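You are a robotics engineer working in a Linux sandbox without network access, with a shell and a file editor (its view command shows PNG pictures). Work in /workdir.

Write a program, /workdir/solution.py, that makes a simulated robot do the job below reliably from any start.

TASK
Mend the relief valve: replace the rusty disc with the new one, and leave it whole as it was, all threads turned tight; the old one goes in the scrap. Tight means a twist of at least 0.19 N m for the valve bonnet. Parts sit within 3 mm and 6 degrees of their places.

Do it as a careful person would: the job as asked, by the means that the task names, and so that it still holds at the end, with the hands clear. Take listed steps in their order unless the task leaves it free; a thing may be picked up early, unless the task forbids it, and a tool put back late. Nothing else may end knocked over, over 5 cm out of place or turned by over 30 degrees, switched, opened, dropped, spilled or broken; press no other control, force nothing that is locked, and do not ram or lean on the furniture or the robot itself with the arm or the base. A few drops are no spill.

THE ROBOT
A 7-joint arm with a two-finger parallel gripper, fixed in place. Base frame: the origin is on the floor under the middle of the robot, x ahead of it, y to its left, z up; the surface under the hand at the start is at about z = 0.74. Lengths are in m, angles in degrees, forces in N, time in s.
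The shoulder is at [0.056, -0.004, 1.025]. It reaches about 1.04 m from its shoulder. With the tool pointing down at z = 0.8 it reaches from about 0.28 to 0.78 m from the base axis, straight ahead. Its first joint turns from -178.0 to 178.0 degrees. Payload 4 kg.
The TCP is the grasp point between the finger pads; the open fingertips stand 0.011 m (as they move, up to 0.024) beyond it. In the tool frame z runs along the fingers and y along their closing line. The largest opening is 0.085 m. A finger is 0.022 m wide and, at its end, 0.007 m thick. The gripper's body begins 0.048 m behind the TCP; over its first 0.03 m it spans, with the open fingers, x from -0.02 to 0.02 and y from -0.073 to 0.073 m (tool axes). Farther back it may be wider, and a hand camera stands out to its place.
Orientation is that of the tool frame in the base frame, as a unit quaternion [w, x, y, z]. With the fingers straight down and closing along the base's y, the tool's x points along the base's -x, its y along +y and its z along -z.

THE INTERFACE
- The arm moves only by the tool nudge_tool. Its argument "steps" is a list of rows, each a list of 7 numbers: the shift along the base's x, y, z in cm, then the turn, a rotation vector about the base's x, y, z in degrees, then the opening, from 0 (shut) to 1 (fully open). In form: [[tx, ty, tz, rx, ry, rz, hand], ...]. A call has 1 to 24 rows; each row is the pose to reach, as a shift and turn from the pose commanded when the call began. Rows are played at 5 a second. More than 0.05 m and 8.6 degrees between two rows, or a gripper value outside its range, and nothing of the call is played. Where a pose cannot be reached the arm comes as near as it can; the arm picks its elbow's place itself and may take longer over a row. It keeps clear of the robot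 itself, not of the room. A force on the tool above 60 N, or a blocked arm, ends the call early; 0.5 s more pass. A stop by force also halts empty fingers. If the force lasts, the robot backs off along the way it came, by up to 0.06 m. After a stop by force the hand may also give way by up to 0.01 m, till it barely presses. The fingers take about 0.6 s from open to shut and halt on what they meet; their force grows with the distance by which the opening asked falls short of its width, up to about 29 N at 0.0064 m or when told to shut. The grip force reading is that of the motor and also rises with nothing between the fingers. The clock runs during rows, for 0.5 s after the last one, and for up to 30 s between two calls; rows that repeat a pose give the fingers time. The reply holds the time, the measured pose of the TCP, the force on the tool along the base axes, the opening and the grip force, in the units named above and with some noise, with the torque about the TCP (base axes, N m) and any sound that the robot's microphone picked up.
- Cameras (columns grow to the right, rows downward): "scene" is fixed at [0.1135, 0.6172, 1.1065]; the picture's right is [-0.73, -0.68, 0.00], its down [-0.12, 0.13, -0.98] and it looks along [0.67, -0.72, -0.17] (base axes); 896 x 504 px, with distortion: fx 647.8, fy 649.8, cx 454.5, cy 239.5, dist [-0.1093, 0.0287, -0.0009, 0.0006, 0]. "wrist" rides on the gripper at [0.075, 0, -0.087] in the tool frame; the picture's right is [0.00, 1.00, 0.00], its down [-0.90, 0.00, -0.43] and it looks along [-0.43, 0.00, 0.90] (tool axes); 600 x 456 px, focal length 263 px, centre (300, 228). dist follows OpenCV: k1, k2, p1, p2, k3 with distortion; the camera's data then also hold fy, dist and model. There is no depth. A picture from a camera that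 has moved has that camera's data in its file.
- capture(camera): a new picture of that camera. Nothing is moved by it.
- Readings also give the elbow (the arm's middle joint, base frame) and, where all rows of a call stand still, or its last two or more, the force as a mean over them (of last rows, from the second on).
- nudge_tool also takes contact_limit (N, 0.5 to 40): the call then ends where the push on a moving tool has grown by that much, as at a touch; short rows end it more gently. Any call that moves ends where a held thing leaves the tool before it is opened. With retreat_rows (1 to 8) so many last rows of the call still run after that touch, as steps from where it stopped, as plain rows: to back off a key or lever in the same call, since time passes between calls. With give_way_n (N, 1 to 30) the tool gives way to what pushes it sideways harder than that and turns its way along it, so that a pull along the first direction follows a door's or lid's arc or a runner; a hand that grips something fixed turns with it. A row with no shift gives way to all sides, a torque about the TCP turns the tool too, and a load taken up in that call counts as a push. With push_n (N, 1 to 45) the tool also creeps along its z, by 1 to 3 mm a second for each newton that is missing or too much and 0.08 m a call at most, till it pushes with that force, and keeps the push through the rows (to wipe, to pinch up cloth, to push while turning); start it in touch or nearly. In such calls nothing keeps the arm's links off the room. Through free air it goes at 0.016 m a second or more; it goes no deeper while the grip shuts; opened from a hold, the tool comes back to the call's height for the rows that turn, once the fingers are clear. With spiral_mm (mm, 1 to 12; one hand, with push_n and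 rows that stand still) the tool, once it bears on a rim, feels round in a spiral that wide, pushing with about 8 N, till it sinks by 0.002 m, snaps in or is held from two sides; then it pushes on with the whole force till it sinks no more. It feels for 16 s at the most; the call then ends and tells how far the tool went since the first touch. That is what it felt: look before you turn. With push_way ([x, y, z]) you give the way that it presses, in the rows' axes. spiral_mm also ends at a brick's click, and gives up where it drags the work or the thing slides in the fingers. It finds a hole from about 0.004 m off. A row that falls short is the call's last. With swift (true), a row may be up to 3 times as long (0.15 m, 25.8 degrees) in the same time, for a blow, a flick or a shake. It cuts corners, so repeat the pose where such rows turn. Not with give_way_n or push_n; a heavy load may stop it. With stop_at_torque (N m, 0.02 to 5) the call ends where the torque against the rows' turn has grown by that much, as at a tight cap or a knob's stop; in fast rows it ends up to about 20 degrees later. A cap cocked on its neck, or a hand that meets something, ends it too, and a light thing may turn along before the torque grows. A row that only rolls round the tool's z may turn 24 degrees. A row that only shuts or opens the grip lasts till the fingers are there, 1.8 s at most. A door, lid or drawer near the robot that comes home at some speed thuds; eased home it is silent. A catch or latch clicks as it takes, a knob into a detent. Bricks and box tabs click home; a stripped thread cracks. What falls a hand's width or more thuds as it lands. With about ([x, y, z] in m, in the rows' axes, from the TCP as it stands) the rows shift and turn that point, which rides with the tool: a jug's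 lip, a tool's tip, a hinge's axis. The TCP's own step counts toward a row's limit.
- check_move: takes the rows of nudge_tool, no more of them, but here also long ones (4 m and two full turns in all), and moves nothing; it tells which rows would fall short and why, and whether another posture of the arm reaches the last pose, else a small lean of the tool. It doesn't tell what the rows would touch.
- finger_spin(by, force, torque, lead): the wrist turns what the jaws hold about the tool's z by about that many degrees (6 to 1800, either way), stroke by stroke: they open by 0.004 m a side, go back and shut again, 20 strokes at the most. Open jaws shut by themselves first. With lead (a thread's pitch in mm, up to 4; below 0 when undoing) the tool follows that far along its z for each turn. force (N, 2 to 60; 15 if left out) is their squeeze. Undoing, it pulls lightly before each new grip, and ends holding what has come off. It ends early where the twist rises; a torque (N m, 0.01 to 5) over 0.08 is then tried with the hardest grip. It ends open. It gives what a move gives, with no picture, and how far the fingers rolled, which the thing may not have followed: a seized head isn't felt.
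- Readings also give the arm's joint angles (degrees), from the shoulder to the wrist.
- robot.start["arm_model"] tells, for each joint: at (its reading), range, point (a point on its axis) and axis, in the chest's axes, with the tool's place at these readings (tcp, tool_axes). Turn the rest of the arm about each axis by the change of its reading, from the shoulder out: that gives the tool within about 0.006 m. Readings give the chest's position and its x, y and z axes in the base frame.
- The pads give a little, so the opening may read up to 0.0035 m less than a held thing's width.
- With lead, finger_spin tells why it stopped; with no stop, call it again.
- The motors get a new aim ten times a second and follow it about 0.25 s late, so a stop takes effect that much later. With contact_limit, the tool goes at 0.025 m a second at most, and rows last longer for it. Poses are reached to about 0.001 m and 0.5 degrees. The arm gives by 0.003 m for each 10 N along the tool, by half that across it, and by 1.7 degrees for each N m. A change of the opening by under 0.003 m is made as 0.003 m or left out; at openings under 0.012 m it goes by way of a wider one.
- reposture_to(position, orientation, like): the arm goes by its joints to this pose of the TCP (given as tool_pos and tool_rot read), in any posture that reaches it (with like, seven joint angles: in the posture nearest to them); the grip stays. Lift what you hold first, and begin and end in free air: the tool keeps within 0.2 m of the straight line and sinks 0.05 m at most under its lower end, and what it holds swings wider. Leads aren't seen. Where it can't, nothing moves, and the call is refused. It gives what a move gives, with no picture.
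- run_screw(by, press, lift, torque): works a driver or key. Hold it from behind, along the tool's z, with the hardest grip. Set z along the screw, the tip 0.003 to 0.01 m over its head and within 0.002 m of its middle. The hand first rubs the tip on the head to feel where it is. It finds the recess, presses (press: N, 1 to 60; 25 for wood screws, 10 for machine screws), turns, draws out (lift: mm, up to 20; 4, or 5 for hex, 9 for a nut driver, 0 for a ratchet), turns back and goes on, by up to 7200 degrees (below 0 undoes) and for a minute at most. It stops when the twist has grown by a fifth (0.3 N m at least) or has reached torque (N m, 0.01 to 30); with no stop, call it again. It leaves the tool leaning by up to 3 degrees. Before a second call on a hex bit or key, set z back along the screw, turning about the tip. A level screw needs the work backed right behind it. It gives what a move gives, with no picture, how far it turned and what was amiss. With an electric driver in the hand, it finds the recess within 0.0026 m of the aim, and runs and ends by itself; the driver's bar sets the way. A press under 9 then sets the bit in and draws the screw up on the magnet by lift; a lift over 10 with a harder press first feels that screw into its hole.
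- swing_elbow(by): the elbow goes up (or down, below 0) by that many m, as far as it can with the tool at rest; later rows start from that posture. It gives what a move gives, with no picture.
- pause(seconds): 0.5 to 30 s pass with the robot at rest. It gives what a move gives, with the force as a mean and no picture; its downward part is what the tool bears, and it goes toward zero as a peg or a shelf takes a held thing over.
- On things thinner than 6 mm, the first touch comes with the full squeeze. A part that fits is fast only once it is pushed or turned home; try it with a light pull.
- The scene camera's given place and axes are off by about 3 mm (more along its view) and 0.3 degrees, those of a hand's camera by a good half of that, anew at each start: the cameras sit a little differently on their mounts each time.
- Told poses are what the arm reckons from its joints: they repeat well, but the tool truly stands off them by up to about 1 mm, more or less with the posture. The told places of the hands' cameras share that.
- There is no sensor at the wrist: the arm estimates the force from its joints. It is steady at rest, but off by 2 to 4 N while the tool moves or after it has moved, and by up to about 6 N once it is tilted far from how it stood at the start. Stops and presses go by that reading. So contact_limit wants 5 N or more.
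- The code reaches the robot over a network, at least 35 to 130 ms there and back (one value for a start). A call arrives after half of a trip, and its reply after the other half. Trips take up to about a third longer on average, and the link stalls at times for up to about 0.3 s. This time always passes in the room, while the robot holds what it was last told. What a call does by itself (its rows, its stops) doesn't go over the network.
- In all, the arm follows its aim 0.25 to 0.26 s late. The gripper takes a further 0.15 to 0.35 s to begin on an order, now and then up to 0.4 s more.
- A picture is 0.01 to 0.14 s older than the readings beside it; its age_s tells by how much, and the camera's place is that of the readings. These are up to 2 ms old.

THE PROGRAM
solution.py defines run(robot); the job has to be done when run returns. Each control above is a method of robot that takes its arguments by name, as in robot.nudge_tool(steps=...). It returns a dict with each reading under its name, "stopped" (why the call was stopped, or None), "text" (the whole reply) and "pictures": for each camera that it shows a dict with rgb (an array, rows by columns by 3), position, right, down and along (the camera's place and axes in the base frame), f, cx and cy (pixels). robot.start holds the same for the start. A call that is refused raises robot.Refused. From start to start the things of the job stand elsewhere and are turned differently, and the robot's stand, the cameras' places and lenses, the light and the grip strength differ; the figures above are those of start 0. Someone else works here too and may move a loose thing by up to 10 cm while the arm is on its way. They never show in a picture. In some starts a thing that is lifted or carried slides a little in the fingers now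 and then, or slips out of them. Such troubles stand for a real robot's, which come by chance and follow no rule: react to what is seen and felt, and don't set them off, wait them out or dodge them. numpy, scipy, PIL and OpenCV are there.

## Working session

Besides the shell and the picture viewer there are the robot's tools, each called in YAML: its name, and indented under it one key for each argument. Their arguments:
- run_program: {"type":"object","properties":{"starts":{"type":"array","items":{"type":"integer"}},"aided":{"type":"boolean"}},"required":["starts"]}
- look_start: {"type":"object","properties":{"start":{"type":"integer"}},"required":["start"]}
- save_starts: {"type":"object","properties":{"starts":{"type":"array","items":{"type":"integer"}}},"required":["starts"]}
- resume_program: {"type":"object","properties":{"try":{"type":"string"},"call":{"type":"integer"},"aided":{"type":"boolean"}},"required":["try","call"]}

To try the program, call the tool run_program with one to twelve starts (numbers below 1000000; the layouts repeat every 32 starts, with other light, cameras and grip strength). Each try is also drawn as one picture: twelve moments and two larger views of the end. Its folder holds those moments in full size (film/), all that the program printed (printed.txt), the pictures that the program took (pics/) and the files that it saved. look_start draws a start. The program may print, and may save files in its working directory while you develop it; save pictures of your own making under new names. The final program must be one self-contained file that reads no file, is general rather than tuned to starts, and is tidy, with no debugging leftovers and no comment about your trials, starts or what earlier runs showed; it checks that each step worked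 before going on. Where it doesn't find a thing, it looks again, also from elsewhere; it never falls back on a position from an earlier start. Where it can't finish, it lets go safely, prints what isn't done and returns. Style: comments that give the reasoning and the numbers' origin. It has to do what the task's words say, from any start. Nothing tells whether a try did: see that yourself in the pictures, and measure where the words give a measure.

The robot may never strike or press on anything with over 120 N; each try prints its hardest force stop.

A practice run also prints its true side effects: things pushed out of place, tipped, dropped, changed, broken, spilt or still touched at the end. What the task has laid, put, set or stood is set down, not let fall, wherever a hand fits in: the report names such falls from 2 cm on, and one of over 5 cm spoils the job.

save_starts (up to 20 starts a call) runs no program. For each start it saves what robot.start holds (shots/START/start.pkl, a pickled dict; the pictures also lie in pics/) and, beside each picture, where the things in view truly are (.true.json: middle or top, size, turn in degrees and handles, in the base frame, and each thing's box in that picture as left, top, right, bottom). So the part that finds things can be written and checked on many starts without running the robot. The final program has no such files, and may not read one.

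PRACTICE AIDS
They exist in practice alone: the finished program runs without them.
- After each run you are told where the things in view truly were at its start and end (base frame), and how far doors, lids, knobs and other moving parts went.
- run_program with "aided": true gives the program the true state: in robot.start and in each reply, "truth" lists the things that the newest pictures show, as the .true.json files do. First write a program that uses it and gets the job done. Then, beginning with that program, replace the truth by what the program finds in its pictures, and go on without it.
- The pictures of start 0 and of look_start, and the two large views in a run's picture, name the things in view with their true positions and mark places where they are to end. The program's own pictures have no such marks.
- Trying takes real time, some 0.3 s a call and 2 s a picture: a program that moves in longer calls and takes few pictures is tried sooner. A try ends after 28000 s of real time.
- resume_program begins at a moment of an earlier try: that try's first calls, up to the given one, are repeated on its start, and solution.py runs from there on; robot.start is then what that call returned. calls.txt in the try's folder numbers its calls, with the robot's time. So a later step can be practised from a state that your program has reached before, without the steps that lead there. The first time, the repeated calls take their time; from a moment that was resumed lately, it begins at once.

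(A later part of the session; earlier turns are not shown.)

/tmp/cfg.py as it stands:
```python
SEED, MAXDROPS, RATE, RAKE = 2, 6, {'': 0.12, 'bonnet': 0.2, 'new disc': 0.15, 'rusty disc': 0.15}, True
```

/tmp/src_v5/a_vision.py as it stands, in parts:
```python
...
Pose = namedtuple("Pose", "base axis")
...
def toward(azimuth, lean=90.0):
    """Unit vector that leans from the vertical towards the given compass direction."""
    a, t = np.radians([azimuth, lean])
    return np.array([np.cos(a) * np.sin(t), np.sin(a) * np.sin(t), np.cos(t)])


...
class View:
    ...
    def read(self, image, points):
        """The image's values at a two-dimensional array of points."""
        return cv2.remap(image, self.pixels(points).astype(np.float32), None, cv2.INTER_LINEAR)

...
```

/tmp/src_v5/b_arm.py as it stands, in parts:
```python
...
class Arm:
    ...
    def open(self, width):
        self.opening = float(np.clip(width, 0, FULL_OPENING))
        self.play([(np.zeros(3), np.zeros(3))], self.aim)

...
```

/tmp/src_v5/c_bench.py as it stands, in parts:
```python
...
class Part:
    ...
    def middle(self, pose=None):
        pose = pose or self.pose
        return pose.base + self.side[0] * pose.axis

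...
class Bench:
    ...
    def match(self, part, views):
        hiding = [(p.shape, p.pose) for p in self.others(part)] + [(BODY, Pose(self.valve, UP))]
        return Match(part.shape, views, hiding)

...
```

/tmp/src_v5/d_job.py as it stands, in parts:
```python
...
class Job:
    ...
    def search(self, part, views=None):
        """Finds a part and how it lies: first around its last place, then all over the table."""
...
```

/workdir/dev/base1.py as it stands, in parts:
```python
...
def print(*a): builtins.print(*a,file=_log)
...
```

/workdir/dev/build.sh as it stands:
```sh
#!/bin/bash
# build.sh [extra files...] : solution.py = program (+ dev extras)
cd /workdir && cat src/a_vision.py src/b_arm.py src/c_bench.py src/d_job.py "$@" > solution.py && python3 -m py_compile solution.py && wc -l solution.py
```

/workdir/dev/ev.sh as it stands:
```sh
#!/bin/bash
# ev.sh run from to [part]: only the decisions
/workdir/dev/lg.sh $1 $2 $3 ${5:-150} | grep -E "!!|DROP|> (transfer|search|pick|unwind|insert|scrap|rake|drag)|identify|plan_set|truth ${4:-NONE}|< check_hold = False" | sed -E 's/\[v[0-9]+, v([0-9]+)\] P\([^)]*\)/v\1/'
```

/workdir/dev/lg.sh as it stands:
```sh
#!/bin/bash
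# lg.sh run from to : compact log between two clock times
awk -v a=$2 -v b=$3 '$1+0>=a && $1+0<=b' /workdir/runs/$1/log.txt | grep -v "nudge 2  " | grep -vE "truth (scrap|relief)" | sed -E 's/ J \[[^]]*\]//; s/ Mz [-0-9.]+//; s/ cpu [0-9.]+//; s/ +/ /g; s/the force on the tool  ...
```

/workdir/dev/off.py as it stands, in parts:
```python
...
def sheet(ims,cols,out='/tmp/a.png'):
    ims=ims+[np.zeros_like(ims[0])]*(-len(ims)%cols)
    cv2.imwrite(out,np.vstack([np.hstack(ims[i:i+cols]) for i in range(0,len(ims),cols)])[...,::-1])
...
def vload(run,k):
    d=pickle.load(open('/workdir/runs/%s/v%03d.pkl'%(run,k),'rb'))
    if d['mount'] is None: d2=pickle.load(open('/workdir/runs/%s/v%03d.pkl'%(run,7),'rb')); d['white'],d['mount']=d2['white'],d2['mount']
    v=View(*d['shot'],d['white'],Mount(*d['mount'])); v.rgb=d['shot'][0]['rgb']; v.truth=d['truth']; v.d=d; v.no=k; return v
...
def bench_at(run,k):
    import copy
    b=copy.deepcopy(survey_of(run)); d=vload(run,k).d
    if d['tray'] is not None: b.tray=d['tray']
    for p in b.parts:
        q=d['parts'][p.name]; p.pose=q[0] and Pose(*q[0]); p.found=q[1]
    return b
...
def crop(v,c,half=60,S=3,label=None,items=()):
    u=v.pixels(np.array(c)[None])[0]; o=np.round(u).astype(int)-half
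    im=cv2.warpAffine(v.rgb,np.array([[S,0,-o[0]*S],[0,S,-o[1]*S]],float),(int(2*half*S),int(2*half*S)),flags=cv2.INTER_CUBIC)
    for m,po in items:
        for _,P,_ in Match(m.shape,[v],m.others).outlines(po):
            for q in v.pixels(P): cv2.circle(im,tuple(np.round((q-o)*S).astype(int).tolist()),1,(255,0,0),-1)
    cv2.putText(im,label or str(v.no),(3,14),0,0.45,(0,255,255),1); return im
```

View /workdir/runs/018_start42/film.png

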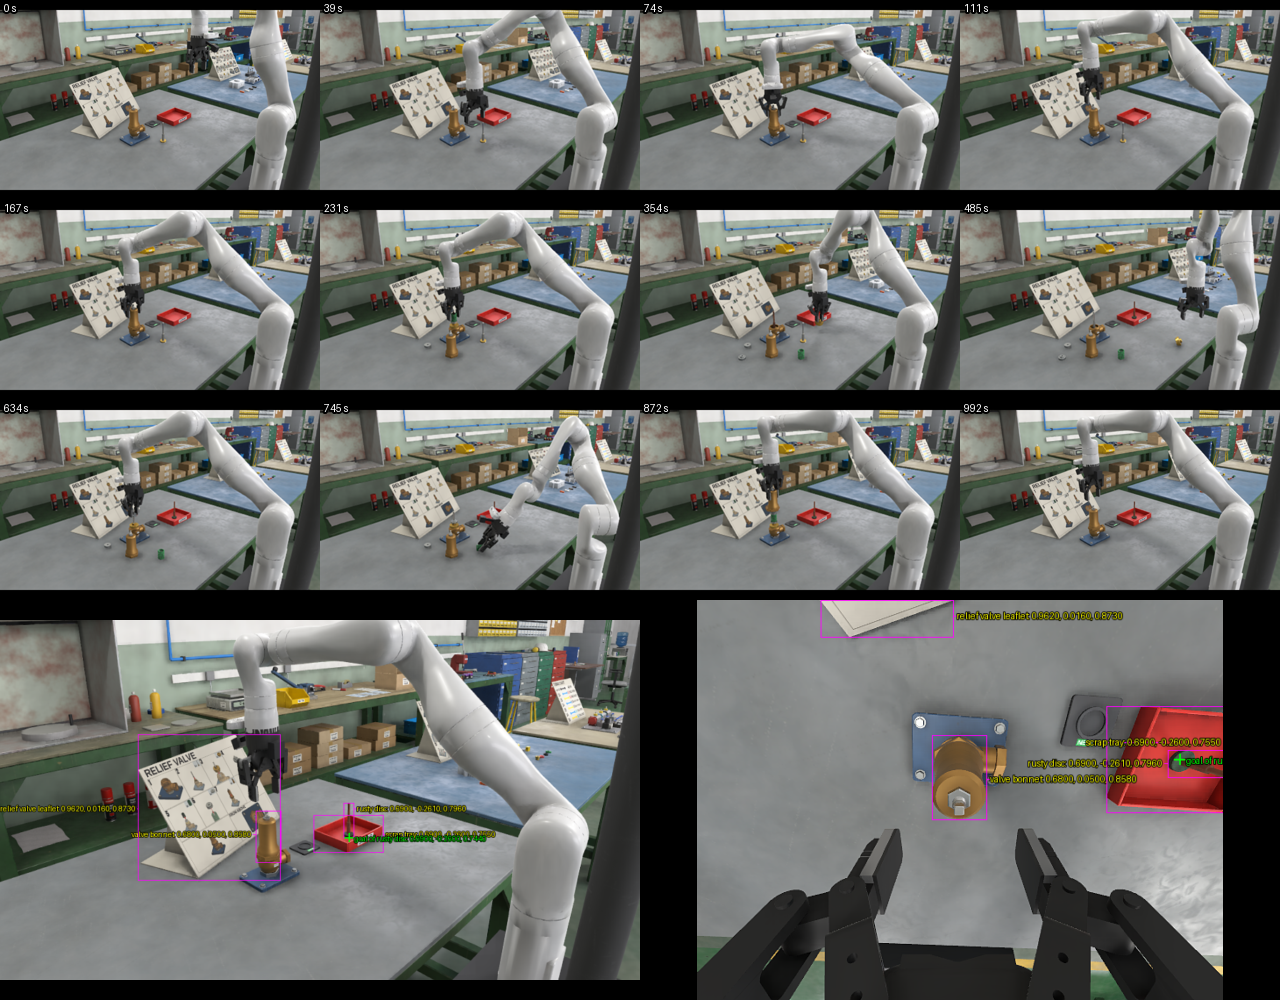

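```bash
cd /workdir; dev/ev.sh 018_start42 100 1000 | cut -c1-140; dev/ev.sh 018_start34 500 700; cat runs/018_start42/printed.txt; ls runs/018_start42 | grep -v pkl
```

```text
 107.0 > transfer bonnet table
 107.0 > pick bonnet G(yaw 5 tilt 0 pinch [0. 0. 7.2] spare 22)
 122.2 !! Upset lift_clear stopped in row 6: the held thing left the tool
 125.9 > search bonnet
 147.1 < identify bonnet v15 = P([0.6794 0.05 0.803 ] lean 0.0 az -29)
 147.1 > transfer bonnet table
 147.1 > pick bonnet G(yaw 5 tilt 0 pinch [0. 0. 7.2] spare 22)
 175.9 < plan_set_aside = H([0.5802 0.1501 0.8193] 16 -0.2)
 188.7 > transfer upper spring plate table
 188.7 > pick upper spring plate G(yaw 5 tilt 0 pinch [ 0. 0. 15.7] spare 22)
 207.0 < plan_set_aside = H([0.7097 0.1897 0.7648] 61 0.0)
 220.7 > transfer spring table
 220.7 > pick spring G(yaw 5 tilt 0 pinch [0. 0. 9.7] spare 22)
 238.8 !! Upset lift_clear stopped in row 5: the held thing left the tool
 242.5 > search spring
 256.4 < identify spring v34 = P([0.6795 0.0508 0.837 ] lean 0.0 az 12)
 256.4 > transfer spring table
 256.4 > pick spring G(yaw 5 tilt 0 pinch [0. 0. 9.7] spare 22)
 275.6 < plan_set_aside = H([0.4703 0.0801 0.7704] 11 -0.1)
 281.1 < check_hold = False
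 283.4 < plan_set_aside = H([0.4708 0.0802 0.7738] 11 -0.8)
 294.8 > transfer lower spring plate table
 294.8 > pick lower spring plate G(yaw 5 tilt 0 pinch [ 0. 0. 19.6] spare 22)
 314.1 < plan_set_aside = H([0.65 0.26 0.7645] 24 -0.3)
 328.0 > transfer spindle guide table
 328.0 > pick spindle guide G(yaw 5 tilt 0 pinch [ 0. 0. 20.2] spare 22)
 348.0 < plan_set_aside = H([ 0.5703 -0.1599 0.7818] -17 -0.2)
 361.8 > transfer rusty disc tray
 361.8 > pick rusty disc G(yaw 5 tilt 0 pinch [0. 0. 6.2] spare 22)
 377.6 > scrap
 398.9 > transfer new disc valve
 398.9 > pick new disc G(yaw -3 tilt 0 pinch [0. 0. 6.2] spare 22)
 415.8 > insert
 435.5 > transfer spindle guide valve
 435.5 > pick spindle guide G(yaw -17 tilt 0 pinch [ 0. 0. 20.2] spare 22)
 451.7 > insert
 461.2 < check_hold = False
 461.2 !! Upset insert the spindle guide has slid in the fingers
 463.7 < plan_set_aside = H([ 0.6201 -0.08 0.7857] -8 -0.1)
 465.8 !! Upset travel stopped in row 7: the held thing left the tool
 469.2 > search spindle guide
 488.0 < identify spindle guide v78 = P([ 0.3514 -0.1722 0.7573] lean 65.0 az -144)
 488.0 > transfer spindle guide table
 488.0 > pick spindle guide G(yaw 36 tilt 33 pinch [ 3. 0. 14.5] spare 22)
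 510.2 < plan_set_aside = H([ 0.3547 -0.183 0.7661] -32 -32.0)
 524.8 > transfer spindle guide valve
 524.8 > pick spindle guide G(yaw -32 tilt 0 pinch [ 0. 0. 20.2] spare 22)
 532.8 !! Upset approach the spindle guide is not where it was
 536.7 > search spindle guide
 553.4 < identify spindle guide v89 = P([ 0.382 -0.1951 0.74 ] lean 0.0 az -123)
 553.4 > transfer spindle guide valve
 553.4 > pick spindle guide G(yaw -31 tilt 0 pinch [ 0. 0. 20.2] spare 22)
 571.3 > insert
 602.7 > transfer lower spring plate valve
 602.7 > pick lower spring plate G(yaw 24 tilt 0 pinch [ 0. 0. 19.6] spare 22)
 619.4 > insert
 643.2 > transfer spring valve
 643.2 > pick spring G(yaw 11 tilt 0 pinch [0. 0. 9.7] spare 22)
 659.4 > insert
 660.9 !! Upset travel stopped in row 1: the held thing left the tool
 664.6 > search spring
 683.4 < identify spring v108 = P([0.5296 0.0698 0.7541] lean 90.0 az 171)
 683.4 > transfer spring table
 683.4 > pick spring G(yaw -9 tilt 0 pinch [ 0. 0. 10.8] spare 22)
 702.8 < plan_set_aside = H([0.5093 0.0399 0.7657] 50 0.0)
 715.1 > search spring
 732.2 < identify spring v117 = P([0.5244 0.0529 0.7541] lean 90.0 az -131)
 732.2 > transfer spring table
 732.2 > pick spring G(yaw 49 tilt 39 pinch [-1.5 0. 14.8] spare 22)
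 753.7 < plan_set_aside = H([0.5113 0.028 0.7669] -85 -51.0)
 771.0 > transfer spring valve
 771.0 > pick spring G(yaw 6 tilt 0 pinch [0. 0. 9.7] spare 22)
 789.7 > insert
 811.6 > transfer upper spring plate valve
 811.6 > pick upper spring plate G(yaw 31 tilt 0 pinch [ 0. 0. 15.7] spare 22)
 829.4 > insert
 845.8 > transfer bonnet valve
 845.8 > pick bonnet G(yaw 16 tilt 0 pinch [0. 0. 7.2] spare 22)
 862.4 > insert
 527.0 > transfer upper spring plate valve
 527.0 > pick upper spring plate G(yaw -50 tilt 0 pinch [ 0. 0. 15.7] spare 22)
 534.7 !! Upset approach the upper spring plate is not where it was
 538.6 > search upper spring plate
 560.2 < identify upper spring plate v75 = P([ 0.6249 -0.3161 0.74 ] lean 0.0 az 25)
 560.2 > transfer upper spring plate valve
 560.2 > pick upper spring plate G(yaw 61 tilt 0 pinch [ 0. 0. 15.7] spare 22)
 579.8 > insert
 600.4 > transfer bonnet valve
 600.4 > pick bonnet G(yaw -24 tilt 5 pinch [0. 0. 8.1] spare 22)
 617.3 > insert
The valve has its new disc and is tight; the rusty disc is in the scrap.
t=992 views=144 122 SLIP 6; ; 239 SLIP 5; ; 461 spindle guide has slid in fingers; 466 SLIP 7; ; 533 spindle guide is not where it was; 661 SLIP 1; 
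calls.txt
err.txt
film
film.png
log.txt
pics
printed.txt
solution.py
```

```bash
cd /workdir && echo "SEED, MAXDROPS, RATE, RAKE = 3, 5, {'': 0.12, 'bonnet': 0.2, 'new disc': 0.2, 'rusty disc': 0.2}, False" > /tmp/cfg.py && dev/build.sh dev/harness.py dev/drops.py /tmp/cfg.py
```

```text
2098 solution.py
```

run_program:
  starts: [22,28,29,35,39,41]
  aided: true

```text
start 22: the program ran to its end; ended at 1071 s after 717 calls; force stops 0; side effects: none; picture: runs/019_start22/film.png
truly, at the start (base frame, m): new disc middle [0.703, 0.153, 0.792], turned 77.0 degrees; valve bonnet middle [0.68, 0.05, 0.858], turned -90.0 degrees; scrap top [0.69, -0.26, 0.744], turned -90.0 degrees
truly, at the end (base frame, m): valve bonnet middle [0.68, 0.05, 0.858], turned -81.0 degrees; rusty disc middle [0.689, -0.26, 0.796], turned -112.0 degrees; scrap top [0.69, -0.26, 0.744], turned -90.0 degrees; relief valve leaflet middle [0.934, 0.091, 0.873], turned -94.0 degrees; scrap tray middle [0.69, -0.26, 0.755], turned -90.0 degrees
The valve has its new disc and is tight; the rusty disc is in the scrap.
t=1071 views=141 131 DROP bonnet; 363 SLIP 3; ; 456 DROP new disc; 491 new disc is not where it was; 615 DROP new disc; 701 DROP spindle guide; 764 DROP spindle guide

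start 28: the program ran to its end; ended at 830 s after 573 calls; force stops 0; side effects: none; picture: runs/019_start28/film.png
truly, at the start (base frame, m): new disc middle [0.681, 0.047, 0.792], turned 28.0 degrees; valve bonnet middle [0.68, 0.15, 0.858], turned -90.0 degrees; scrap top [0.69, -0.16, 0.744], turned -90.0 degrees
truly, at the end (base frame, m): valve bonnet middle [0.68, 0.15, 0.858], turned -86.0 degrees; rusty disc middle [0.687, -0.16, 0.796], turned -118.0 degrees; scrap top [0.69, -0.16, 0.744], turned -90.0 degrees; relief valve leaflet middle [0.933, 0.176, 0.873], turned -97.0 degrees; scrap tray middle [0.69, -0.16, 0.755], turned -90.0 degrees
The valve has its new disc and is tight; the rusty disc is in the scrap.
t=830 views=108 134 DROP bonnet; 408 DROP spindle guide; 442 spindle guide is not where it was; 596 DROP spring

start 29: the program ran to its end; ended at 936 s after 694 calls; force stops 1, the hardest at 60 N; side effects: none; picture: runs/019_start29/film.png
truly, at the start (base frame, m): new disc middle [0.766, 0.043, 0.792], turned -11.0 degrees; valve bonnet middle [0.68, 0.1, 0.858], turned -90.0 degrees; scrap top [0.69, -0.21, 0.744], turned -90.0 degrees
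truly, at the end (base frame, m): valve bonnet middle [0.68, 0.1, 0.858], turned -71.0 degrees; rusty disc middle [0.686, -0.21, 0.796], turned -111.0 degrees; scrap top [0.69, -0.21, 0.744], turned -90.0 degrees; relief valve leaflet middle [0.957, 0.074, 0.873], turned -87.0 degrees; scrap tray middle [0.69, -0.21, 0.755], turned -90.0 degrees
The valve has its new disc and is tight; the rusty disc is in the scrap.
t=936 views=131 256 DROP spindle guide; 322 DROP rusty disc; 506 DROP spindle guide; 561 DROP spindle guide; 608 DROP spindle guide

start 35: the program ran to its end; ended at 1058 s after 773 calls; force stops 0; side effects: none; picture: runs/019_start35/film.png
truly, at the start (base frame, m): new disc middle [0.555, -0.034, 0.792], turned -3.0 degrees; valve bonnet middle [0.68, 0.05, 0.858], turned -90.0 degrees; scrap top [0.69, -0.26, 0.744], turned -90.0 degrees
truly, at the end (base frame, m): valve bonnet middle [0.68, 0.05, 0.858], turned -82.0 degrees; rusty disc middle [0.691, -0.265, 0.796], turned 92.0 degrees; scrap top [0.692, -0.262, 0.744], turned -90.0 degrees; relief valve leaflet middle [0.945, 0.06, 0.873], turned -105.0 degrees; scrap tray middle [0.692, -0.262, 0.755], turned -90.0 degrees
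The valve has its new disc and is tight; the rusty disc is in the scrap.
t=1058 views=143 130 DROP bonnet; 214 DROP spring; 291 SLIP 14;; 340 DROP rusty disc; 435 DROP rusty disc; 484 rusty disc can't be gripped where it lies; 573 DROP rusty disc; 697 SLIP 5;

start 39: the program ran to its end; ended at 1169 s after 812 calls; force stops 0; side effects: none; picture: runs/019_start39/film.png
truly, at the start (base frame, m): new disc middle [0.609, 0.027, 0.792], turned 169.0 degrees; valve bonnet middle [0.68, 0.1, 0.858], turned -90.0 degrees; scrap top [0.69, -0.21, 0.744], turned -90.0 degrees
truly, at the end (base frame, m): valve bonnet middle [0.68, 0.1, 0.858], turned 18.0 degrees; rusty disc middle [0.69, -0.21, 0.796], turned -114.0 degrees; scrap top [0.69, -0.21, 0.744], turned -90.0 degrees; relief valve leaflet middle [0.903, 0.173, 0.873], turned -69.0 degrees; scrap tray middle [0.69, -0.21, 0.755], turned -90.0 degrees
The valve has its new disc and is tight; the rusty disc is in the scrap.
t=1169 views=148 245 DROP lower spring plate; 292 DROP spindle guide; 500 DROP rusty disc; 681 DROP spindle guide; 733 DROP spindle guide

start 41: the program ran to its end; ended at 1132 s after 812 calls; force stops 0; side effects: none; picture: runs/019_start41/film.png
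truly, at the start (base frame, m): new disc middle [0.817, 0.036, 0.792], turned 40.0 degrees; valve bonnet middle [0.73, 0.1, 0.858], turned -90.0 degrees; scrap top [0.74, -0.21, 0.744], turned -90.0 degrees
truly, at the end (base frame, m): valve bonnet middle [0.73, 0.1, 0.858], turned 148.0 degrees; rusty disc middle [0.741, -0.21, 0.795], turned -115.0 degrees; scrap top [0.74, -0.211, 0.744], turned -90.0 degrees; relief valve leaflet middle [1.044, 0.211, 0.873], turned -89.0 degrees; scrap tray middle [0.74, -0.211, 0.755], turned -90.0 degrees
The valve has its new disc and is tight; the rusty disc is in the scrap.
t=1132 views=151 332 DROP new disc; 386 DROP new disc; 552 DROP new disc; 758 DROP upper spring plate; 836 DROP bonnet
```

```bash
cd /workdir; grep -n "force" runs/019_start29/log.txt | grep -v "changed" | cut -c1-260 | head; awk '{ if (match($0,/F \[[^]]*\]/)) { s=substr($0,RSTART+3,RLENGTH-4); split(s,a,","); f=sqrt(a[1]^2+a[2]^2+a[3]^2); if (f>25) print FILENAME, substr($0,1,150) } }' runs/018_*/log.txt runs/019_*/log.txt | sed -E 's/ +/ /g' | head -30; dev/ev.sh 019_start35 330 700 "rusty" | cut -c1-150
```

```text
405: 320.6        . nudge 21  [0.6876, -0.212, 0.8095] F [0.2, -1.3, -1.8] Mz 0.07 w 0.0108 J [-17, 61, 4, 50, -4, 69, 2] stops so far: 1, the hardest at 60 N stopped in row 21: the force on the tool passed its limit at 60 N (the readings are from after the st
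 331.1 truth rusty disc [0.68, 0.049, 0.836] 0
 332.5 > scrap
 334.5 truth rusty disc [0.68, 0.05, 0.869] 0
 339.7 DROP rusty disc [ 0.6887 -0.1423 0.8852]
 339.7 !! Upset travel DROP rusty disc
 339.7 > recover DROP rusty disc
 343.4 > search rusty disc
 347.9 truth rusty disc [0.602, -0.157, 0.749] 97
 369.4 < identify rusty disc v53 = P([ 0.6519 -0.166 0.7554] lean 96.5 az 170)
 369.4 > transfer rusty disc table
 369.4 > pick rusty disc G(yaw -10 tilt 51 pinch [-3.5 0. 16.4] spare 12)
 385.8 truth rusty disc [0.601, -0.157, 0.749] 97
 389.3 truth rusty disc [0.601, -0.158, 0.749] 97
 393.0 truth rusty disc [0.602, -0.157, 0.79] 97
 393.0 < plan_set_aside = H([ 0.534 -0.2329 0.7795] -115 -45.3)
 401.8 truth rusty disc [0.54, -0.22, 0.832] 0
 409.6 truth rusty disc [0.54, -0.22, 0.792] 0
 409.6 > transfer rusty disc tray
 409.6 > pick rusty disc G(yaw -24 tilt 0 pinch [0. 0. 6.2] spare 22)
 428.9 > scrap
 430.9 truth rusty disc [0.541, -0.22, 0.822] 0
 434.9 DROP rusty disc [ 0.6246 -0.2423 0.8756]
 434.9 !! Upset travel DROP rusty disc
 434.9 > recover DROP rusty disc
 438.5 > search rusty disc
 443.2 truth rusty disc [0.617, -0.337, 0.75] 97
 465.6 < identify rusty disc v67 = P([ 0.6098 -0.2857 0.7554] lean 96.5 az -82)
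 465.6 > transfer rusty disc table
 465.6 > rake rusty disc
 484.4 !! Upset transfer the rusty disc can't be gripped where it lies
 488.1 > search rusty disc
 494.6 truth rusty disc [0.582, -0.331, 0.749] 97
 512.6 < identify rusty disc v71 = None
 525.0 < identify rusty disc v73 = None
 545.1 < identify rusty disc v75 = P([ 0.6098 -0.2878 0.7554] lean 96.5 az -123)
 545.1 > transfer rusty disc table
 545.1 > pick rusty disc G(yaw 57 tilt 48 pinch [-3.5 0. 16.5] spare 22)
 569.1 truth rusty disc [0.581, -0.331, 0.789] 97
 569.1 < plan_set_aside = H([ 0.5318 -0.3131 0.778 ] -122 -48.3)
 573.4 DROP rusty disc [ 0.578 -0.3202 0.833 ]
 573.4 !! Upset travel DROP rusty disc
 573.4 > recover DROP rusty disc
 577.1 > search rusty disc
 583.6 truth rusty disc [0.527, -0.359, 0.75] 97
 597.2 < identify rusty disc v83 = P([ 0.5681 -0.3279 0.7554] lean 96.5 az -144)
 597.2 > transfer rusty disc table
 597.2 > pick rusty disc G(yaw 36 tilt 42 pinch [-3.5 0. 16.5] spare 22)
 616.9 truth rusty disc [0.527, -0.358, 0.749] 97
 620.4 truth rusty disc [0.527, -0.358, 0.779] 97
 620.4 < plan_set_aside = H([ 0.541 -0.353 0.7769] -125 -54.4)
 631.1 truth rusty disc [0.551, -0.34, 0.832] 0
 639.4 truth rusty disc [0.551, -0.341, 0.792] 0
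 639.4 > transfer rusty disc tray
 639.4 > pick rusty disc G(yaw -35 tilt 0 pinch [0. 0. 6.2] spare 22)
 657.4 truth rusty disc [0.551, -0.34, 0.792] 0
 658.8 > scrap
 660.8 truth rusty disc [0.551, -0.34, 0.821] 0
 665.9 truth rusty disc [0.695, -0.26, 0.866] 0
 668.8 truth rusty disc [0.69, -0.265, 0.835] 0
 678.1 truth rusty disc [0.691, -0.265, 0.796] 0
 678.1 > transfer new disc valve
 678.1 > pick new disc G(yaw -4 tilt 0 pinch [0. 0. 6.2] spare 22)
 694.7 > insert
 697.4 !! Upset travel stopped in row 5: the held thing left the tool
```

```bash
cd /workdir && dev/lg.sh 019_start29 305 365 230
```

```text
 307.4 . nudge 21 [0.6895, -0.2096, 0.885] F [0.9, -1.2, -1.0] w 0.0067
 308.5 truth rusty disc [0.691, -0.21, 0.865] 0
 308.5 view 45 [ 0.6897 -0.2094 0.885 ] w 0.0067
 308.5 < find_tray [v45] = [[ 0.685 -0.21 0.744], 85]
 308.5 > travel H([ 0.6848 -0.2097 0.8555] -19 -0.1)
 309.5 . nudge 1 [0.6855, -0.2101, 0.8709] F [1.1, -1.2, 0.2] w 0.0067
 312.3 truth rusty disc [0.686, -0.21, 0.836] 0
 312.3 view 46 [ 0.6847 -0.2098 0.856 ] w 0.0067
 312.3 < find_tray [v46] = [[ 0.685 -0.21 0.744], 85]
 312.3 > check_hold
 313.6 view 47 [ 0.6847 -0.2098 0.856 ] w 0.0067
 313.6 fit [v47] S(P([ 0.6853 -0.2103 0.7845] lean 0.0 az 106) e0.68 c0.80 n120 m4.2) moved [ 0.5 -0. -0. ]
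 313.6 < check_hold = True
 313.6 > set_down H([ 0.6848 -0.2097 0.8155] -19 -0.1) 0.7440
 315.9 . nudge 8 G [0.685, -0.2099, 0.82] F [1.2, -0.5, 1.0] w 0.0067
 320.6 . nudge 21 [0.6876, -0.212, 0.8095] F [0.2, -1.3, -1.8] w 0.0108 stops so far: 1, the hardest at 60 N stopped in row 21: the force on the tool passed its limit at 60 N (the readings are from after the stop); the commanded p
 321.8 . pause 0 [0.688, -0.2117, 0.8099] F [0.9, -1.1, -2.3] w 0.0108 stops so far: 1, the hardest at 60 N
 321.8 DROP rusty disc [ 0.688 -0.2117 0.8099]
 321.8 !! Upset set_down DROP rusty disc
 321.8 > recover DROP rusty disc
 322.9 . nudge 1 [0.6878, -0.2115, 0.8102] F [0.8, -1.2, -1.3] w 0.0228 stops so far: 1, the hardest at 60 N
 325.5 . pause 0 [0.6878, -0.2114, 0.81] F [0.9, -1.1, -1.4] w 0.0228 stops so far: 1, the hardest at 60 N
 325.5 > search rusty disc
 326.7 . nudge 3 [0.6873, -0.2117, 0.8997] F [0.9, 0.6, 0.7] w 0.0228 stops so far: 1, the hardest at 60 N
 328.4 . nudge 1 [0.6875, -0.2121, 0.9005] F [1.4, -0.3, 0.3] w 0.0852 stops so far: 1, the hardest at 60 N
 328.4 > look_at [ 0.6883 -0.2122 0.74 ] 0.2700 0.0700
 328.4 > travel H([ 0.5997 -0.2562 1.0008] -19 15.0)
 329.8 . nudge 4 [0.5989, -0.2558, 1.0009] F [0.6, -2.0, -0.7] w 0.0852 stops so far: 1, the hardest at 60 N
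 330.9 . pause 0 [0.5999, -0.256, 1.0018] F [0.6, -0.6, 0.2] w 0.0852 stops so far: 1, the hardest at 60 N
 330.9 truth rusty disc [0.687, -0.212, 0.795] 0
 330.9 view 48 [ 0.5999 -0.256 1.0018] w 0.0852
 330.9 > travel H([ 0.6445 -0.1235 1.0008] -19 15.0)
 332.6 . nudge 5 [0.6448, -0.1236, 1.0018] F [-0.3, -2.4, 0.5] w 0.0852 stops so far: 1, the hardest at 60 N
 333.6 . pause 0 [0.6448, -0.1233, 1.002] F [-0.4, -1.1, 0.6] w 0.0852 stops so far: 1, the hardest at 60 N
 333.6 view 49 [ 0.6448 -0.1233 1.002 ] w 0.0852
 333.6 < look_at = [v48, v49]
 333.6 candidate S(P([ 0.7309 -0.5767 0.7554] lean 96.5 az 86) e-0.02 c0.06 n110 m-0.1)
 333.6 > look_at [ 0.7329 -0.547 0.752 ] 0.1100 0.0500
 333.6 > travel H([ 0.6653 -0.5564 0.8517] -39 25.0)
 340.8 . nudge 15 [0.6651, -0.5559, 0.8876] F [0.4, 1.4, -0.2] w 0.0852 stops so far: 1, the hardest at 60 N
 342.8 . pause 0 [0.6654, -0.5565, 0.8526] F [0.0, -1.3, -0.3] w 0.0852 stops so far: 1, the hardest at 60 N
 342.8 view 50 [ 0.6654 -0.5565 0.8526] w 0.0852
 342.8 > travel H([ 0.7284 -0.4788 0.8517] -39 25.0)
 345.5 . nudge 4 [0.7289, -0.4788, 0.8884] F [-0.8, -1.5, 1.3] w 0.0852 stops so far: 1, the hardest at 60 N
 347.5 . pause 0 [0.7288, -0.4788, 0.8524] F [0.2, -3.6, -0.3] w 0.0852 stops so far: 1, the hardest at 60 N
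 347.5 view 51 [ 0.7288 -0.4788 0.8524] w 0.0852
 347.5 < look_at = [v50, v51]
 347.5 < identify rusty disc [v50, v51] P([ 0.7309 -0.5767 0.7554] lean 96.5 az 86) = None
 347.5 candidate S(P([ 0.7338 -0.5812 0.74 ] lean 0.0 az 0) e-0.01 c0.30 n57 m-0.5)
 347.5 > look_at [ 0.7338 -0.5812 0.77 ] 0.1100 0.0500
 347.5 > travel H([ 0.6594 -0.5832 0.8653] -41 30.0)
 354.4 . nudge 5 [0.66, -0.582, 0.8888] F [-0.4, -1.6, 0.7] w 0.0852 stops so far: 1, the hardest at 60 N
 355.3 . nudge 1 [0.6594, -0.5827, 0.8663] F [0.2, -1.7, -0.1] w 0.0852 stops so far: 1, the hardest at 60 N
 356.4 . pause 0 [0.6593, -0.5829, 0.8666] F [1.0, -0.8, -0.4] w 0.0852 stops so far: 1, the hardest at 60 N
 356.4 view 52 [ 0.6593 -0.5829 0.8666] w 0.0852
 356.4 > travel H([ 0.7248 -0.5075 0.8653] -41 30.0)
 357.2 . nudge 1 [0.659, -0.5831, 0.8877] F [0.0, -2.1, -1.6] w 0.0852 stops so far: 1, the hardest at 60 N
 358.6 . nudge 4 [0.7245, -0.5076, 0.8889] F [-1.5, -2.4, 0.4] w 0.0852 stops so far: 1, the hardest at 60 N
 359.4 . nudge 1 [0.7258, -0.5082, 0.8693] F [1.0, -1.2, 0.3] w 0.0852 stops so far: 1, the hardest at 60 N
 360.5 . pause 0 [0.7244, -0.508, 0.8665] F [0.5, -1.2, 0.7] w 0.0852 stops so far: 1, the hardest at 60 N
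 360.5 view 53 [ 0.7244 -0.508 0.8665] w 0.0852
 360.5 < look_at = [v52, v53]
 360.5 < identify rusty disc [v52, v53] P([ 0.7338 -0.5812 0.74 ] lean 0.0 az 0) = None
 360.5 candidate S(P([ 0.6858 -0.2116 0.7426] lean 0.2 az -27) e0.69 c0.54 n138 m3.1)
 360.5 > look_at [ 0.6859 -0.2116 0.7726] 0.1100 0.0500
 360.5 > travel H([ 0.6699 -0.259 0.8826] -19 0.0)
```

```bash
cd /workdir && cat > /tmp/t22.py <<'EOF'
import re,glob,numpy as np
T=[];F=[]
for f in sorted(glob.glob('runs/01[6-9]*/log.txt')+glob.glob('runs/02*/log.txt')):
    c=None
    for l in open(f):
        m=re.search(r'candidate S\(P\(\[([^\]]*)\] lean ([\d.]+) az [-\d]+\) e([-\d.]+) c([\d.]+) n(\d+)',l)
        if m: c=(float(m.group(3)),float(m.group(4)),int(m.group(5)),float(m.group(2)))
        m=re.search(r'< identify (.*?) \[.* = (\w+)',l)
        if m and c: (F if m.group(2)=='None' else T).append((c,m.group(1),f[5:16],l.split()[0])); c=None
T.sort(); print(len(T),len(F))
for t in T[:22]: print(t)
print('lowest colour',sorted((t[0][1],t[0][0],t[1]) for t in T)[:8])
e=np.array([f[0][0] for f in F]); c=np.array([f[0][1] for f in F])
for th in (0.03,0.05,0.08,0.1,0.15,0.2): print(th,(e<th).sum(),((e<th)|(c<0.35)).sum())
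EOF
python3 /tmp/t22.py
```

```text
230 319
((0.05, 0.16, 130, 0.0), 'rusty disc', '017_start28', '4142.3')
((0.19, 0.61, 100, 180.0), 'lower spring plate', '017_start25', '962.7')
((0.23, 0.56, 104, 180.0), 'lower spring plate', '017_start25', '820.5')
((0.23, 1.0, 120, 180.0), 'lower spring plate', '017_start25', '654.8')
((0.24, 1.0, 120, 180.0), 'lower spring plate', '017_start25', '601.4')
((0.26, 0.65, 103, 180.0), 'lower spring plate', '017_start28', '266.2')
((0.33, 0.8, 278, 51.0), 'new disc', '019_start22', '585.0')
((0.34, 0.77, 237, 50.2), 'new disc', '019_start22', '477.2')
((0.34, 0.83, 633, 0.5), 'bonnet', '017_start30', '1196.2')
((0.34, 0.91, 118, 90.0), 'lower spring plate', '017_start28', '306.5')
((0.34, 1.0, 123, 90.0), 'lower spring plate', '017_start28', '336.2')
((0.35, 1.0, 110, 90.0), 'lower spring plate', '017_start30', '474.3')
((0.37, 0.53, 119, 97.8), 'rusty disc', '017_start28', '1405.3')
((0.37, 1.0, 122, 90.0), 'lower spring plate', '017_start28', '367.0')
((0.38, 0.52, 129, 94.9), 'rusty disc', '017_start28', '1166.6')
((0.38, 0.9, 209, 33.0), 'rusty disc', '017_start22', '462.8')
((0.39, 0.9, 84, 34.9), 'rusty disc', '017_start22', '432.0')
((0.4, 0.75, 185, 96.5), 'new disc', '019_start39', '419.1')
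((0.4, 0.77, 176, 96.5), 'new disc', '019_start39', '354.1')
((0.4, 0.89, 82, 96.7), 'rusty disc', '017_start22', '570.0')
((0.4, 0.92, 207, 32.8), 'rusty disc', '017_start22', '498.9')
((0.4, 0.94, 272, 94.0), 'bonnet', '017_start27', '935.0')
lowest colour [(0.16, 0.05, 'rusty disc'), (0.51, 0.41, 'rusty disc'), (0.52, 0.38, 'rusty disc'), (0.52, 0.43, 'new disc'), (0.53, 0.37, 'rusty disc'), (0.54, 0.69, 'rusty disc'), (0.55, 0.5, 'new disc'), (0.56, 0.23, 'lower spring plate')]
0.03 12 40
0.05 19 43
0.08 28 47
0.1 39 57
0.15 53 63
0.2 71 80
```

```bash
cd /workdir && cat > /tmp/t23.py <<'EOF'
import re,glob,numpy as np,collections
D=collections.defaultdict(list)
for f in sorted(glob.glob('runs/01[89]*/log.txt')+glob.glob('runs/02*/log.txt')):
    part=None; ctx=None; first=True
    for l in open(f):
        m=re.search(r'> (approach|sits_at|search) ([a-z ]+?)( G| 0|$| \[)',l.rstrip())
        if m: part,ctx=m.group(2),m.group(1)
        if '> check_hold' in l: ctx='hold'
        if '> set_down' in l: ctx='down'
        m=re.search(r'(fit \[v\d+\]|candidate) S\(P\(\[([^\]]*)\] lean ([\d.]+) az [-\d]+\) e([-\d.]+) c([\d.]+) n(\d+)',l)
        if m and m.group(1)=='candidate':
            if first: D['survey new disc'].append((float(m.group(4)),float(m.group(5)),int(m.group(6)))); first=False
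        elif m and float(m.group(3))<170 and float(m.group(4))>0.3: D[part+' '+ctx+(' up' if float(m.group(3))<5 else ' lying')].append((float(m.group(4)),float(m.group(5)),int(m.group(6))))
for k in sorted(D):
    a=np.array(D[k]); print('%-36s n=%3d'%(k,len(a)),'e',np.percentile(a[:,0],[0,5,50]).round(2),'c',np.percentile(a[:,1],[0,5,50]).round(2),'n',np.percentile(a[:,2],[0,50]))
EOF
python3 /tmp/t23.py
```

```text
bonnet approach lying                n=  9 e [0.34 0.4  0.55] c [0.84 0.86 0.99] n [175. 242.]
bonnet approach up                   n=146 e [0.51 0.53 0.6 ] c [0.85 0.87 0.9 ] n [257. 374.]
bonnet down up                       n= 13 e [0.5  0.51 0.59] c [0.89 0.89 0.91] n [255. 379.]
bonnet hold lying                    n=  4 e [0.35 0.37 0.49] c [0.95 0.95 0.98] n [242. 292.]
bonnet hold up                       n= 56 e [0.35 0.48 0.53] c [0.86 0.86 0.9 ] n [240.  379.5]
bonnet sits_at up                    n= 28 e [0.55 0.57 0.6 ] c [0.85 0.86 0.89] n [372. 384.]
lower spring plate approach up       n= 87 e [0.46 0.48 0.56] c [0.77 0.8  0.9 ] n [162. 191.]
lower spring plate down up           n= 11 e [0.52 0.52 0.56] c [0.91 0.92 1.  ] n [209. 215.]
lower spring plate hold up           n= 54 e [0.41 0.43 0.5 ] c [0.89 0.96 1.  ] n [185. 205.]
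lower spring plate sits_at up        n= 14 e [0.52 0.53 0.6 ] c [0.82 0.83 0.88] n [192. 201.]
new disc approach lying              n= 19 e [0.32 0.38 0.48] c [0.61 0.65 0.85] n [130. 206.]
new disc approach up                 n= 54 e [0.62 0.64 0.7 ] c [0.7  0.75 0.9 ] n [ 66.  133.5]
new disc down up                     n=  2 e [0.68 0.68 0.68] c [0.83 0.83 0.87] n [231. 256.]
new disc hold lying                  n=  7 e [0.33 0.35 0.43] c [0.59 0.6  0.77] n [110. 143.]
new disc hold up                     n= 31 e [0.59 0.6  0.75] c [0.75 0.76 0.82] n [ 77. 121.]
new disc sits_at up                  n= 14 e [0.59 0.6  0.61] c [0.81 0.82 0.85] n [189.  198.5]
rusty disc approach lying            n=  9 e [0.45 0.46 0.57] c [0.87 0.87 0.9 ] n [156. 172.]
rusty disc approach up               n= 63 e [0.42 0.5  0.56] c [0.64 0.81 0.9 ] n [ 76. 132.]
rusty disc down up                   n= 18 e [0.54 0.57 0.74] c [0.64 0.8  0.9 ] n [183.  224.5]
rusty disc hold lying                n=  3 e [0.57 0.57 0.58] c [0.85 0.85 0.86] n [156. 166.]
rusty disc hold up                   n= 40 e [0.49 0.53 0.61] c [0.72 0.79 0.88] n [ 72. 119.]
spindle guide approach lying         n=  3 e [0.56 0.57 0.61] c [0.93 0.93 0.96] n [193. 251.]
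spindle guide approach up            n=114 e [0.48 0.51 0.68] c [0.96 1.   1.  ] n [155.  210.5]
spindle guide down up                n= 13 e [0.63 0.66 0.72] c [0.98 0.99 1.  ] n [247. 264.]
spindle guide hold lying             n=  1 e [0.55 0.55 0.55] c [0.92 0.92 0.92] n [252. 252.]
spindle guide hold up                n= 62 e [0.53 0.57 0.64] c [0.96 0.98 1.  ] n [176.  193.5]
spindle guide sits_at up             n= 14 e [0.53 0.54 0.56] c [1. 1. 1.] n [222. 228.]
spring approach lying                n=  6 e [0.52 0.53 0.65] c [0.77 0.77 0.86] n [82.  99.5]
spring approach up                   n= 93 e [0.4  0.43 0.62] c [0.79 0.84 0.93] n [138. 172.]
spring down up                       n= 14 e [0.37 0.51 0.64] c [0.78 0.82 0.93] n [103.  185.5]
spring hold lying                    n=  4 e [0.42 0.44 0.59] c [0.67 0.68 0.76] n [ 82. 114.]
spring hold up                       n= 57 e [0.43 0.45 0.5 ] c [0.57 0.8  0.88] n [ 82. 185.]
spring sits_at up                    n= 14 e [0.53 0.54 0.61] c [0.77 0.8  0.87] n [171.  178.5]
survey new disc                      n= 14 e [0.47 0.49 0.53] c [0.75 0.76 0.86] n [ 75.  214.5]
upper spring plate approach up       n= 90 e [0.5  0.54 0.62] c [0.92 0.97 1.  ] n [115. 130.]
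upper spring plate down up           n= 14 e [0.59 0.6  0.64] c [1. 1. 1.] n [139. 144.]
upper spring plate hold up           n= 56 e [0.44 0.47 0.55] c [0.96 0.98 1.  ] n [116.  132.5]
upper spring plate sits_at up        n= 14 e [0.46 0.53 0.6 ] c [1. 1. 1.] n [137. 142.]
```

```bash
cd /workdir && grep -E "fit \[v[0-9]+\] S\(P\(\[[^]]*\] lean (9[0-9]|5[0-9])" runs/019_start{22,39,41}/log.txt | sed -E 's/ +/ /g' | cut -c6-130 | head -40
```

```text
019_start22/log.txt: 176.5 fit [v17] S(P([0.5898 0.0558 0.7689] lean 94.5 az -139) e0.61 c0.99 n175 m5.4) moved [-0.1 0.1 -0.
019_start22/log.txt: 181.9 fit [v18] S(P([0.5898 0.056 0.7688] lean 94.5 az -139) e0.55 c0.98 n241 m5.4) moved [ 0.1 0.1 -0. 
019_start22/log.txt: 187.3 fit [v19] S(P([0.5934 0.0585 0.7689] lean 94.5 az -139) e0.48 c0.98 n242 m4.3) moved [ 0.5 -0.4 0.
019_start22/log.txt: 191.8 fit [v20] S(P([0.5932 0.0584 0.7984] lean 94.5 az -139) e0.47 c0.98 n243 m4.1) moved [-0. 0. 0.]
019_start22/log.txt: 597.7 fit [v80] S(P([0.6863 0.0575 0.7929] lean 52.5 az -130) e0.45 c0.85 n206 m3.1) moved [-0.1 -0.1 0.
019_start22/log.txt: 602.6 fit [v81] S(P([0.686 0.0573 0.7929] lean 52.5 az -129) e0.46 c0.84 n284 m3.7) moved [-0.3 0.5 0. ]
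019_start22/log.txt: 606.3 fit [v82] S(P([0.6862 0.0567 0.7929] lean 52.5 az -129) e0.43 c0.81 n215 m2.8) moved [-0.4 -0.2 0.
019_start22/log.txt: 610.2 fit [v83] S(P([0.6865 0.0561 0.8265] lean 52.6 az -129) e0.40 c0.89 n226 m2.7) moved [0. 0. 0.]
019_start39/log.txt: 366.6 fit [v49] S(P([0.6011 0.0497 0.7554] lean 96.5 az 66) e0.39 c0.70 n172 m1.8) moved [-0. -0.3 -0. ]
019_start39/log.txt: 373.2 fit [v50] S(P([0.6002 0.0502 0.7554] lean 96.5 az 65) e0.39 c0.65 n204 m1.8) moved [-0.3 -0.1 -0. 
019_start39/log.txt: 376.9 fit [v51] S(P([0.6004 0.0489 0.7554] lean 96.5 az 66) e0.46 c0.61 n130 m1.8) moved [ 0.2 -0.1 0. ]
019_start39/log.txt: 381.5 fit [v52] S(P([0.6004 0.0487 0.829 ] lean 96.6 az 66) e0.43 c0.63 n131 m1.6) moved [ 0.4 -0.2 0. ]
019_start39/log.txt: 388.8 fit [v53] S(P([0.4125 0.1813 0.7951] lean 96.5 az 75) e0.44 c0.59 n130 m1.6) moved [-0.2 0. 0. ]
019_start39/log.txt: 431.6 fit [v58] S(P([0.4112 0.1842 0.7554] lean 96.5 az 75) e0.52 c0.95 n249 m4.8) moved [-0.2 0.3 0. ]
019_start39/log.txt: 436.1 fit [v59] S(P([0.4108 0.1849 0.7554] lean 96.5 az 75) e0.55 c1.00 n245 m5.5) moved [-0.4 0.2 0. ]
019_start39/log.txt: 440.1 fit [v60] S(P([0.4113 0.1858 0.7554] lean 96.5 az 76) e0.56 c1.00 n145 m4.4) moved [-0.3 -0.3 0. ]
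019_start39/log.txt: 443.9 fit [v61] S(P([0.4112 0.1845 0.7845] lean 96.5 az 76) e0.50 c0.96 n143 m3.5) moved [-0.4 -0.9 -0. 
019_start41/log.txt: 372.2 fit [v54] S(P([0.8402 0.0334 0.7554] lean 96.5 az 6) e0.51 c0.85 n208 m3.9) moved [ 0.1 0.1 -0. ]
019_start41/log.txt: 376.4 fit [v55] S(P([0.8405 0.033 0.7554] lean 96.5 az 6) e0.47 c0.77 n271 m3.4) moved [-0.3 -0.4 -0. ]
019_start41/log.txt: 380.0 fit [v56] S(P([0.8401 0.0307 0.7554] lean 96.5 az 6) e0.48 c0.77 n177 m2.9) moved [0.1 0. 0. ]
019_start41/log.txt: 421.2 fit [v61] S(P([0.8488 0.0348 0.7554] lean 96.5 az 13) e0.50 c0.86 n203 m3.7) moved [-0.2 -0.3 -0. 
019_start41/log.txt: 425.3 fit [v62] S(P([0.8487 0.0347 0.7554] lean 96.5 az 13) e0.45 c0.80 n269 m3.3) moved [-0.1 -0.1 0. ]
019_start41/log.txt: 428.9 fit [v63] S(P([0.8492 0.0331 0.7554] lean 96.5 az 13) e0.48 c0.76 n170 m2.8) moved [ 0. -0.3 0. ]
019_start41/log.txt: 435.0 fit [v64] S(P([0.8495 0.0336 0.8869] lean 96.5 az 13) e0.33 c0.77 n170 m1.3) moved [-0. 0.2 0. ]
019_start41/log.txt: 447.2 fit [v66] S(P([0.4795 0.0088 0.7958] lean 96.7 az 48) e0.19 c0.56 n99 m-0.1) moved [-0.5 0.6 -0. ]
019_start41/log.txt: 496.8 fit [v71] S(P([0.481 0.01 0.7554] lean 96.5 az 46) e0.60 c0.93 n254 m6.0) moved [-0.1 0.3 0. ]
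019_start41/log.txt: 501.0 fit [v72] S(P([0.4804 0.0098 0.7555] lean 96.5 az 45) e0.58 c0.98 n277 m6.1) moved [-0. 0.4 0. ]
019_start41/log.txt: 504.8 fit [v73] S(P([0.4813 0.0102 0.7555] lean 96.5 az 45) e0.61 c0.98 n172 m5.3) moved [-0.7 0.1 0. ]
019_start41/log.txt: 508.4 fit [v74] S(P([0.4808 0.0102 0.7853] lean 96.5 az 45) e0.55 c0.92 n172 m4.2) moved [-0.1 -0. 0. ]
019_start41/log.txt: 877.0 fit [v128] S(P([ 0.7106 -0.0904 0.7689] lean 94.5 az 178) e0.58 c1.00 n307 m6.6) moved [-0. -0.2 0
019_start41/log.txt: 882.0 fit [v129] S(P([ 0.7105 -0.0902 0.7688] lean 94.5 az 178) e0.57 c0.84 n345 m5.7) moved [-0.1 0.2 -
019_start41/log.txt: 886.2 fit [v130] S(P([ 0.7105 -0.0908 0.7688] lean 94.5 az 178) e0.53 c0.88 n342 m5.3) moved [ 0.1 0. -0
019_start41/log.txt: 890.1 fit [v131] S(P([ 0.7101 -0.0904 0.8007] lean 94.5 az 178) e0.51 c0.95 n342 m5.5) moved [ 0. 0.1 -0
019_start41/log.txt: 894.3 fit [v132] S(P([ 0.7048 -0.0752 0.8092] lean 94.6 az 173) e0.52 c0.98 n341 m5.8) moved [ 0. 0.1 -0
019_start41/log.txt: 941.7 fit [v137] S(P([ 0.705 -0.0741 0.7689] lean 94.5 az 174) e0.57 c1.00 n177 m5.0) moved [ 0. 0.4 -0.
019_start41/log.txt: 946.9 fit [v138] S(P([ 0.7052 -0.0741 0.7688] lean 94.5 az 174) e0.53 c0.99 n246 m5.2) moved [ 0.2 -0. -
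019_start41/log.txt: 951.4 fit [v139] S(P([ 0.7085 -0.0744 0.7688] lean 94.5 az 173) e0.34 c1.00 n240 m2.2) moved [ 0.3 0.1 -
019_start41/log.txt: 955.1 fit [v140] S(P([ 0.7081 -0.0747 0.7983] lean 94.7 az 174) e0.35 c1.00 n242 m2.3) moved [ 0.1 0.1 -
```

```bash
cd /workdir && cat > /tmp/t24.py <<'EOF'
exec(open('/workdir/dev/off.py').read())
ims=[]
def show(run,k,name,base,lean,az,half=110):
    v=vload(run,k); b=bench_at(run,k); p=[p for p in b.parts if p.name==name][0]; po=Pose(np.array(base),toward(az,lean)); M=b.match(p,[v])
    ims.append(crop(v,po.base+0.05*po.axis,half,2,None,[(M,po)]))
show('019_start39',50,'new disc',[0.6002,0.0502,0.7554],96.5,65)
show('019_start39',51,'new disc',[0.6004,0.0489,0.7554],96.5,66)
show('019_start41',64,'new disc',[0.8495,0.0336,0.8869],96.5,13)
show('019_start41',66,'new disc',[0.4795,0.0088,0.7958],96.7,48)
show('019_start41',139,'bonnet',[0.7085,-0.0744,0.7688],94.5,173)
v=vload('019_start22',int(sys.argv[1])); b=bench_at('019_start22',v.no); ims.append(crop(v,b.new.middle(),110,2,None,[(b.match(b.new,[v]),b.new.pose)]))
sheet(ims,3)
EOF
dev/lg.sh 019_start22 470 492 | grep -vE "nudge|pause"; K=$(dev/lg.sh 019_start22 470 492 | grep -E " view " | tail -1 | awk '{print $3}'); python3 /tmp/t24.py $K
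```

```text
 474.5 view 69 [ 0.6744 -0.0106 0.9226] w 0.0853
 474.5 > travel H([0.6686 0.0894 0.9227] 4 0.0)
 477.2 view 70 [0.6687 0.0895 0.9223] w 0.0853
 477.2 < look_at = [v69, v70]
 477.2 < identify new disc [v69, v70] P([0.6859 0.0577 0.7935] lean 50.2 az -128) = P([0.6852 0.0582 0.7911] lean 48.4 az -127)
 477.2 > transfer new disc valve
 477.2 < can_visit H([0.6558 0.0195 0.8405] 53 0.0) = True
 477.2 > pick new disc G(yaw 53 tilt 0 pinch [0. 0. 6.2] spare 22)
 477.2 > approach new disc G(yaw 53 tilt 0 pinch [0. 0. 6.2] spare 22)
 486.3 > travel H([0.6558 0.0195 0.9003] 53 0.0)
 490.8 view 71 [0.6552 0.02 0.9 ] w 0.0295
 490.8 fit [v71] S(P([0.6848 0.0572 0.7911] lean 48.4 az -126) e0.32 c0.87 n201 m1.5) moved [-0.4 0.2 -0. ]
 490.8 !! Upset approach the new disc is not where it was
 490.8 > recover the new disc is not where it was
```

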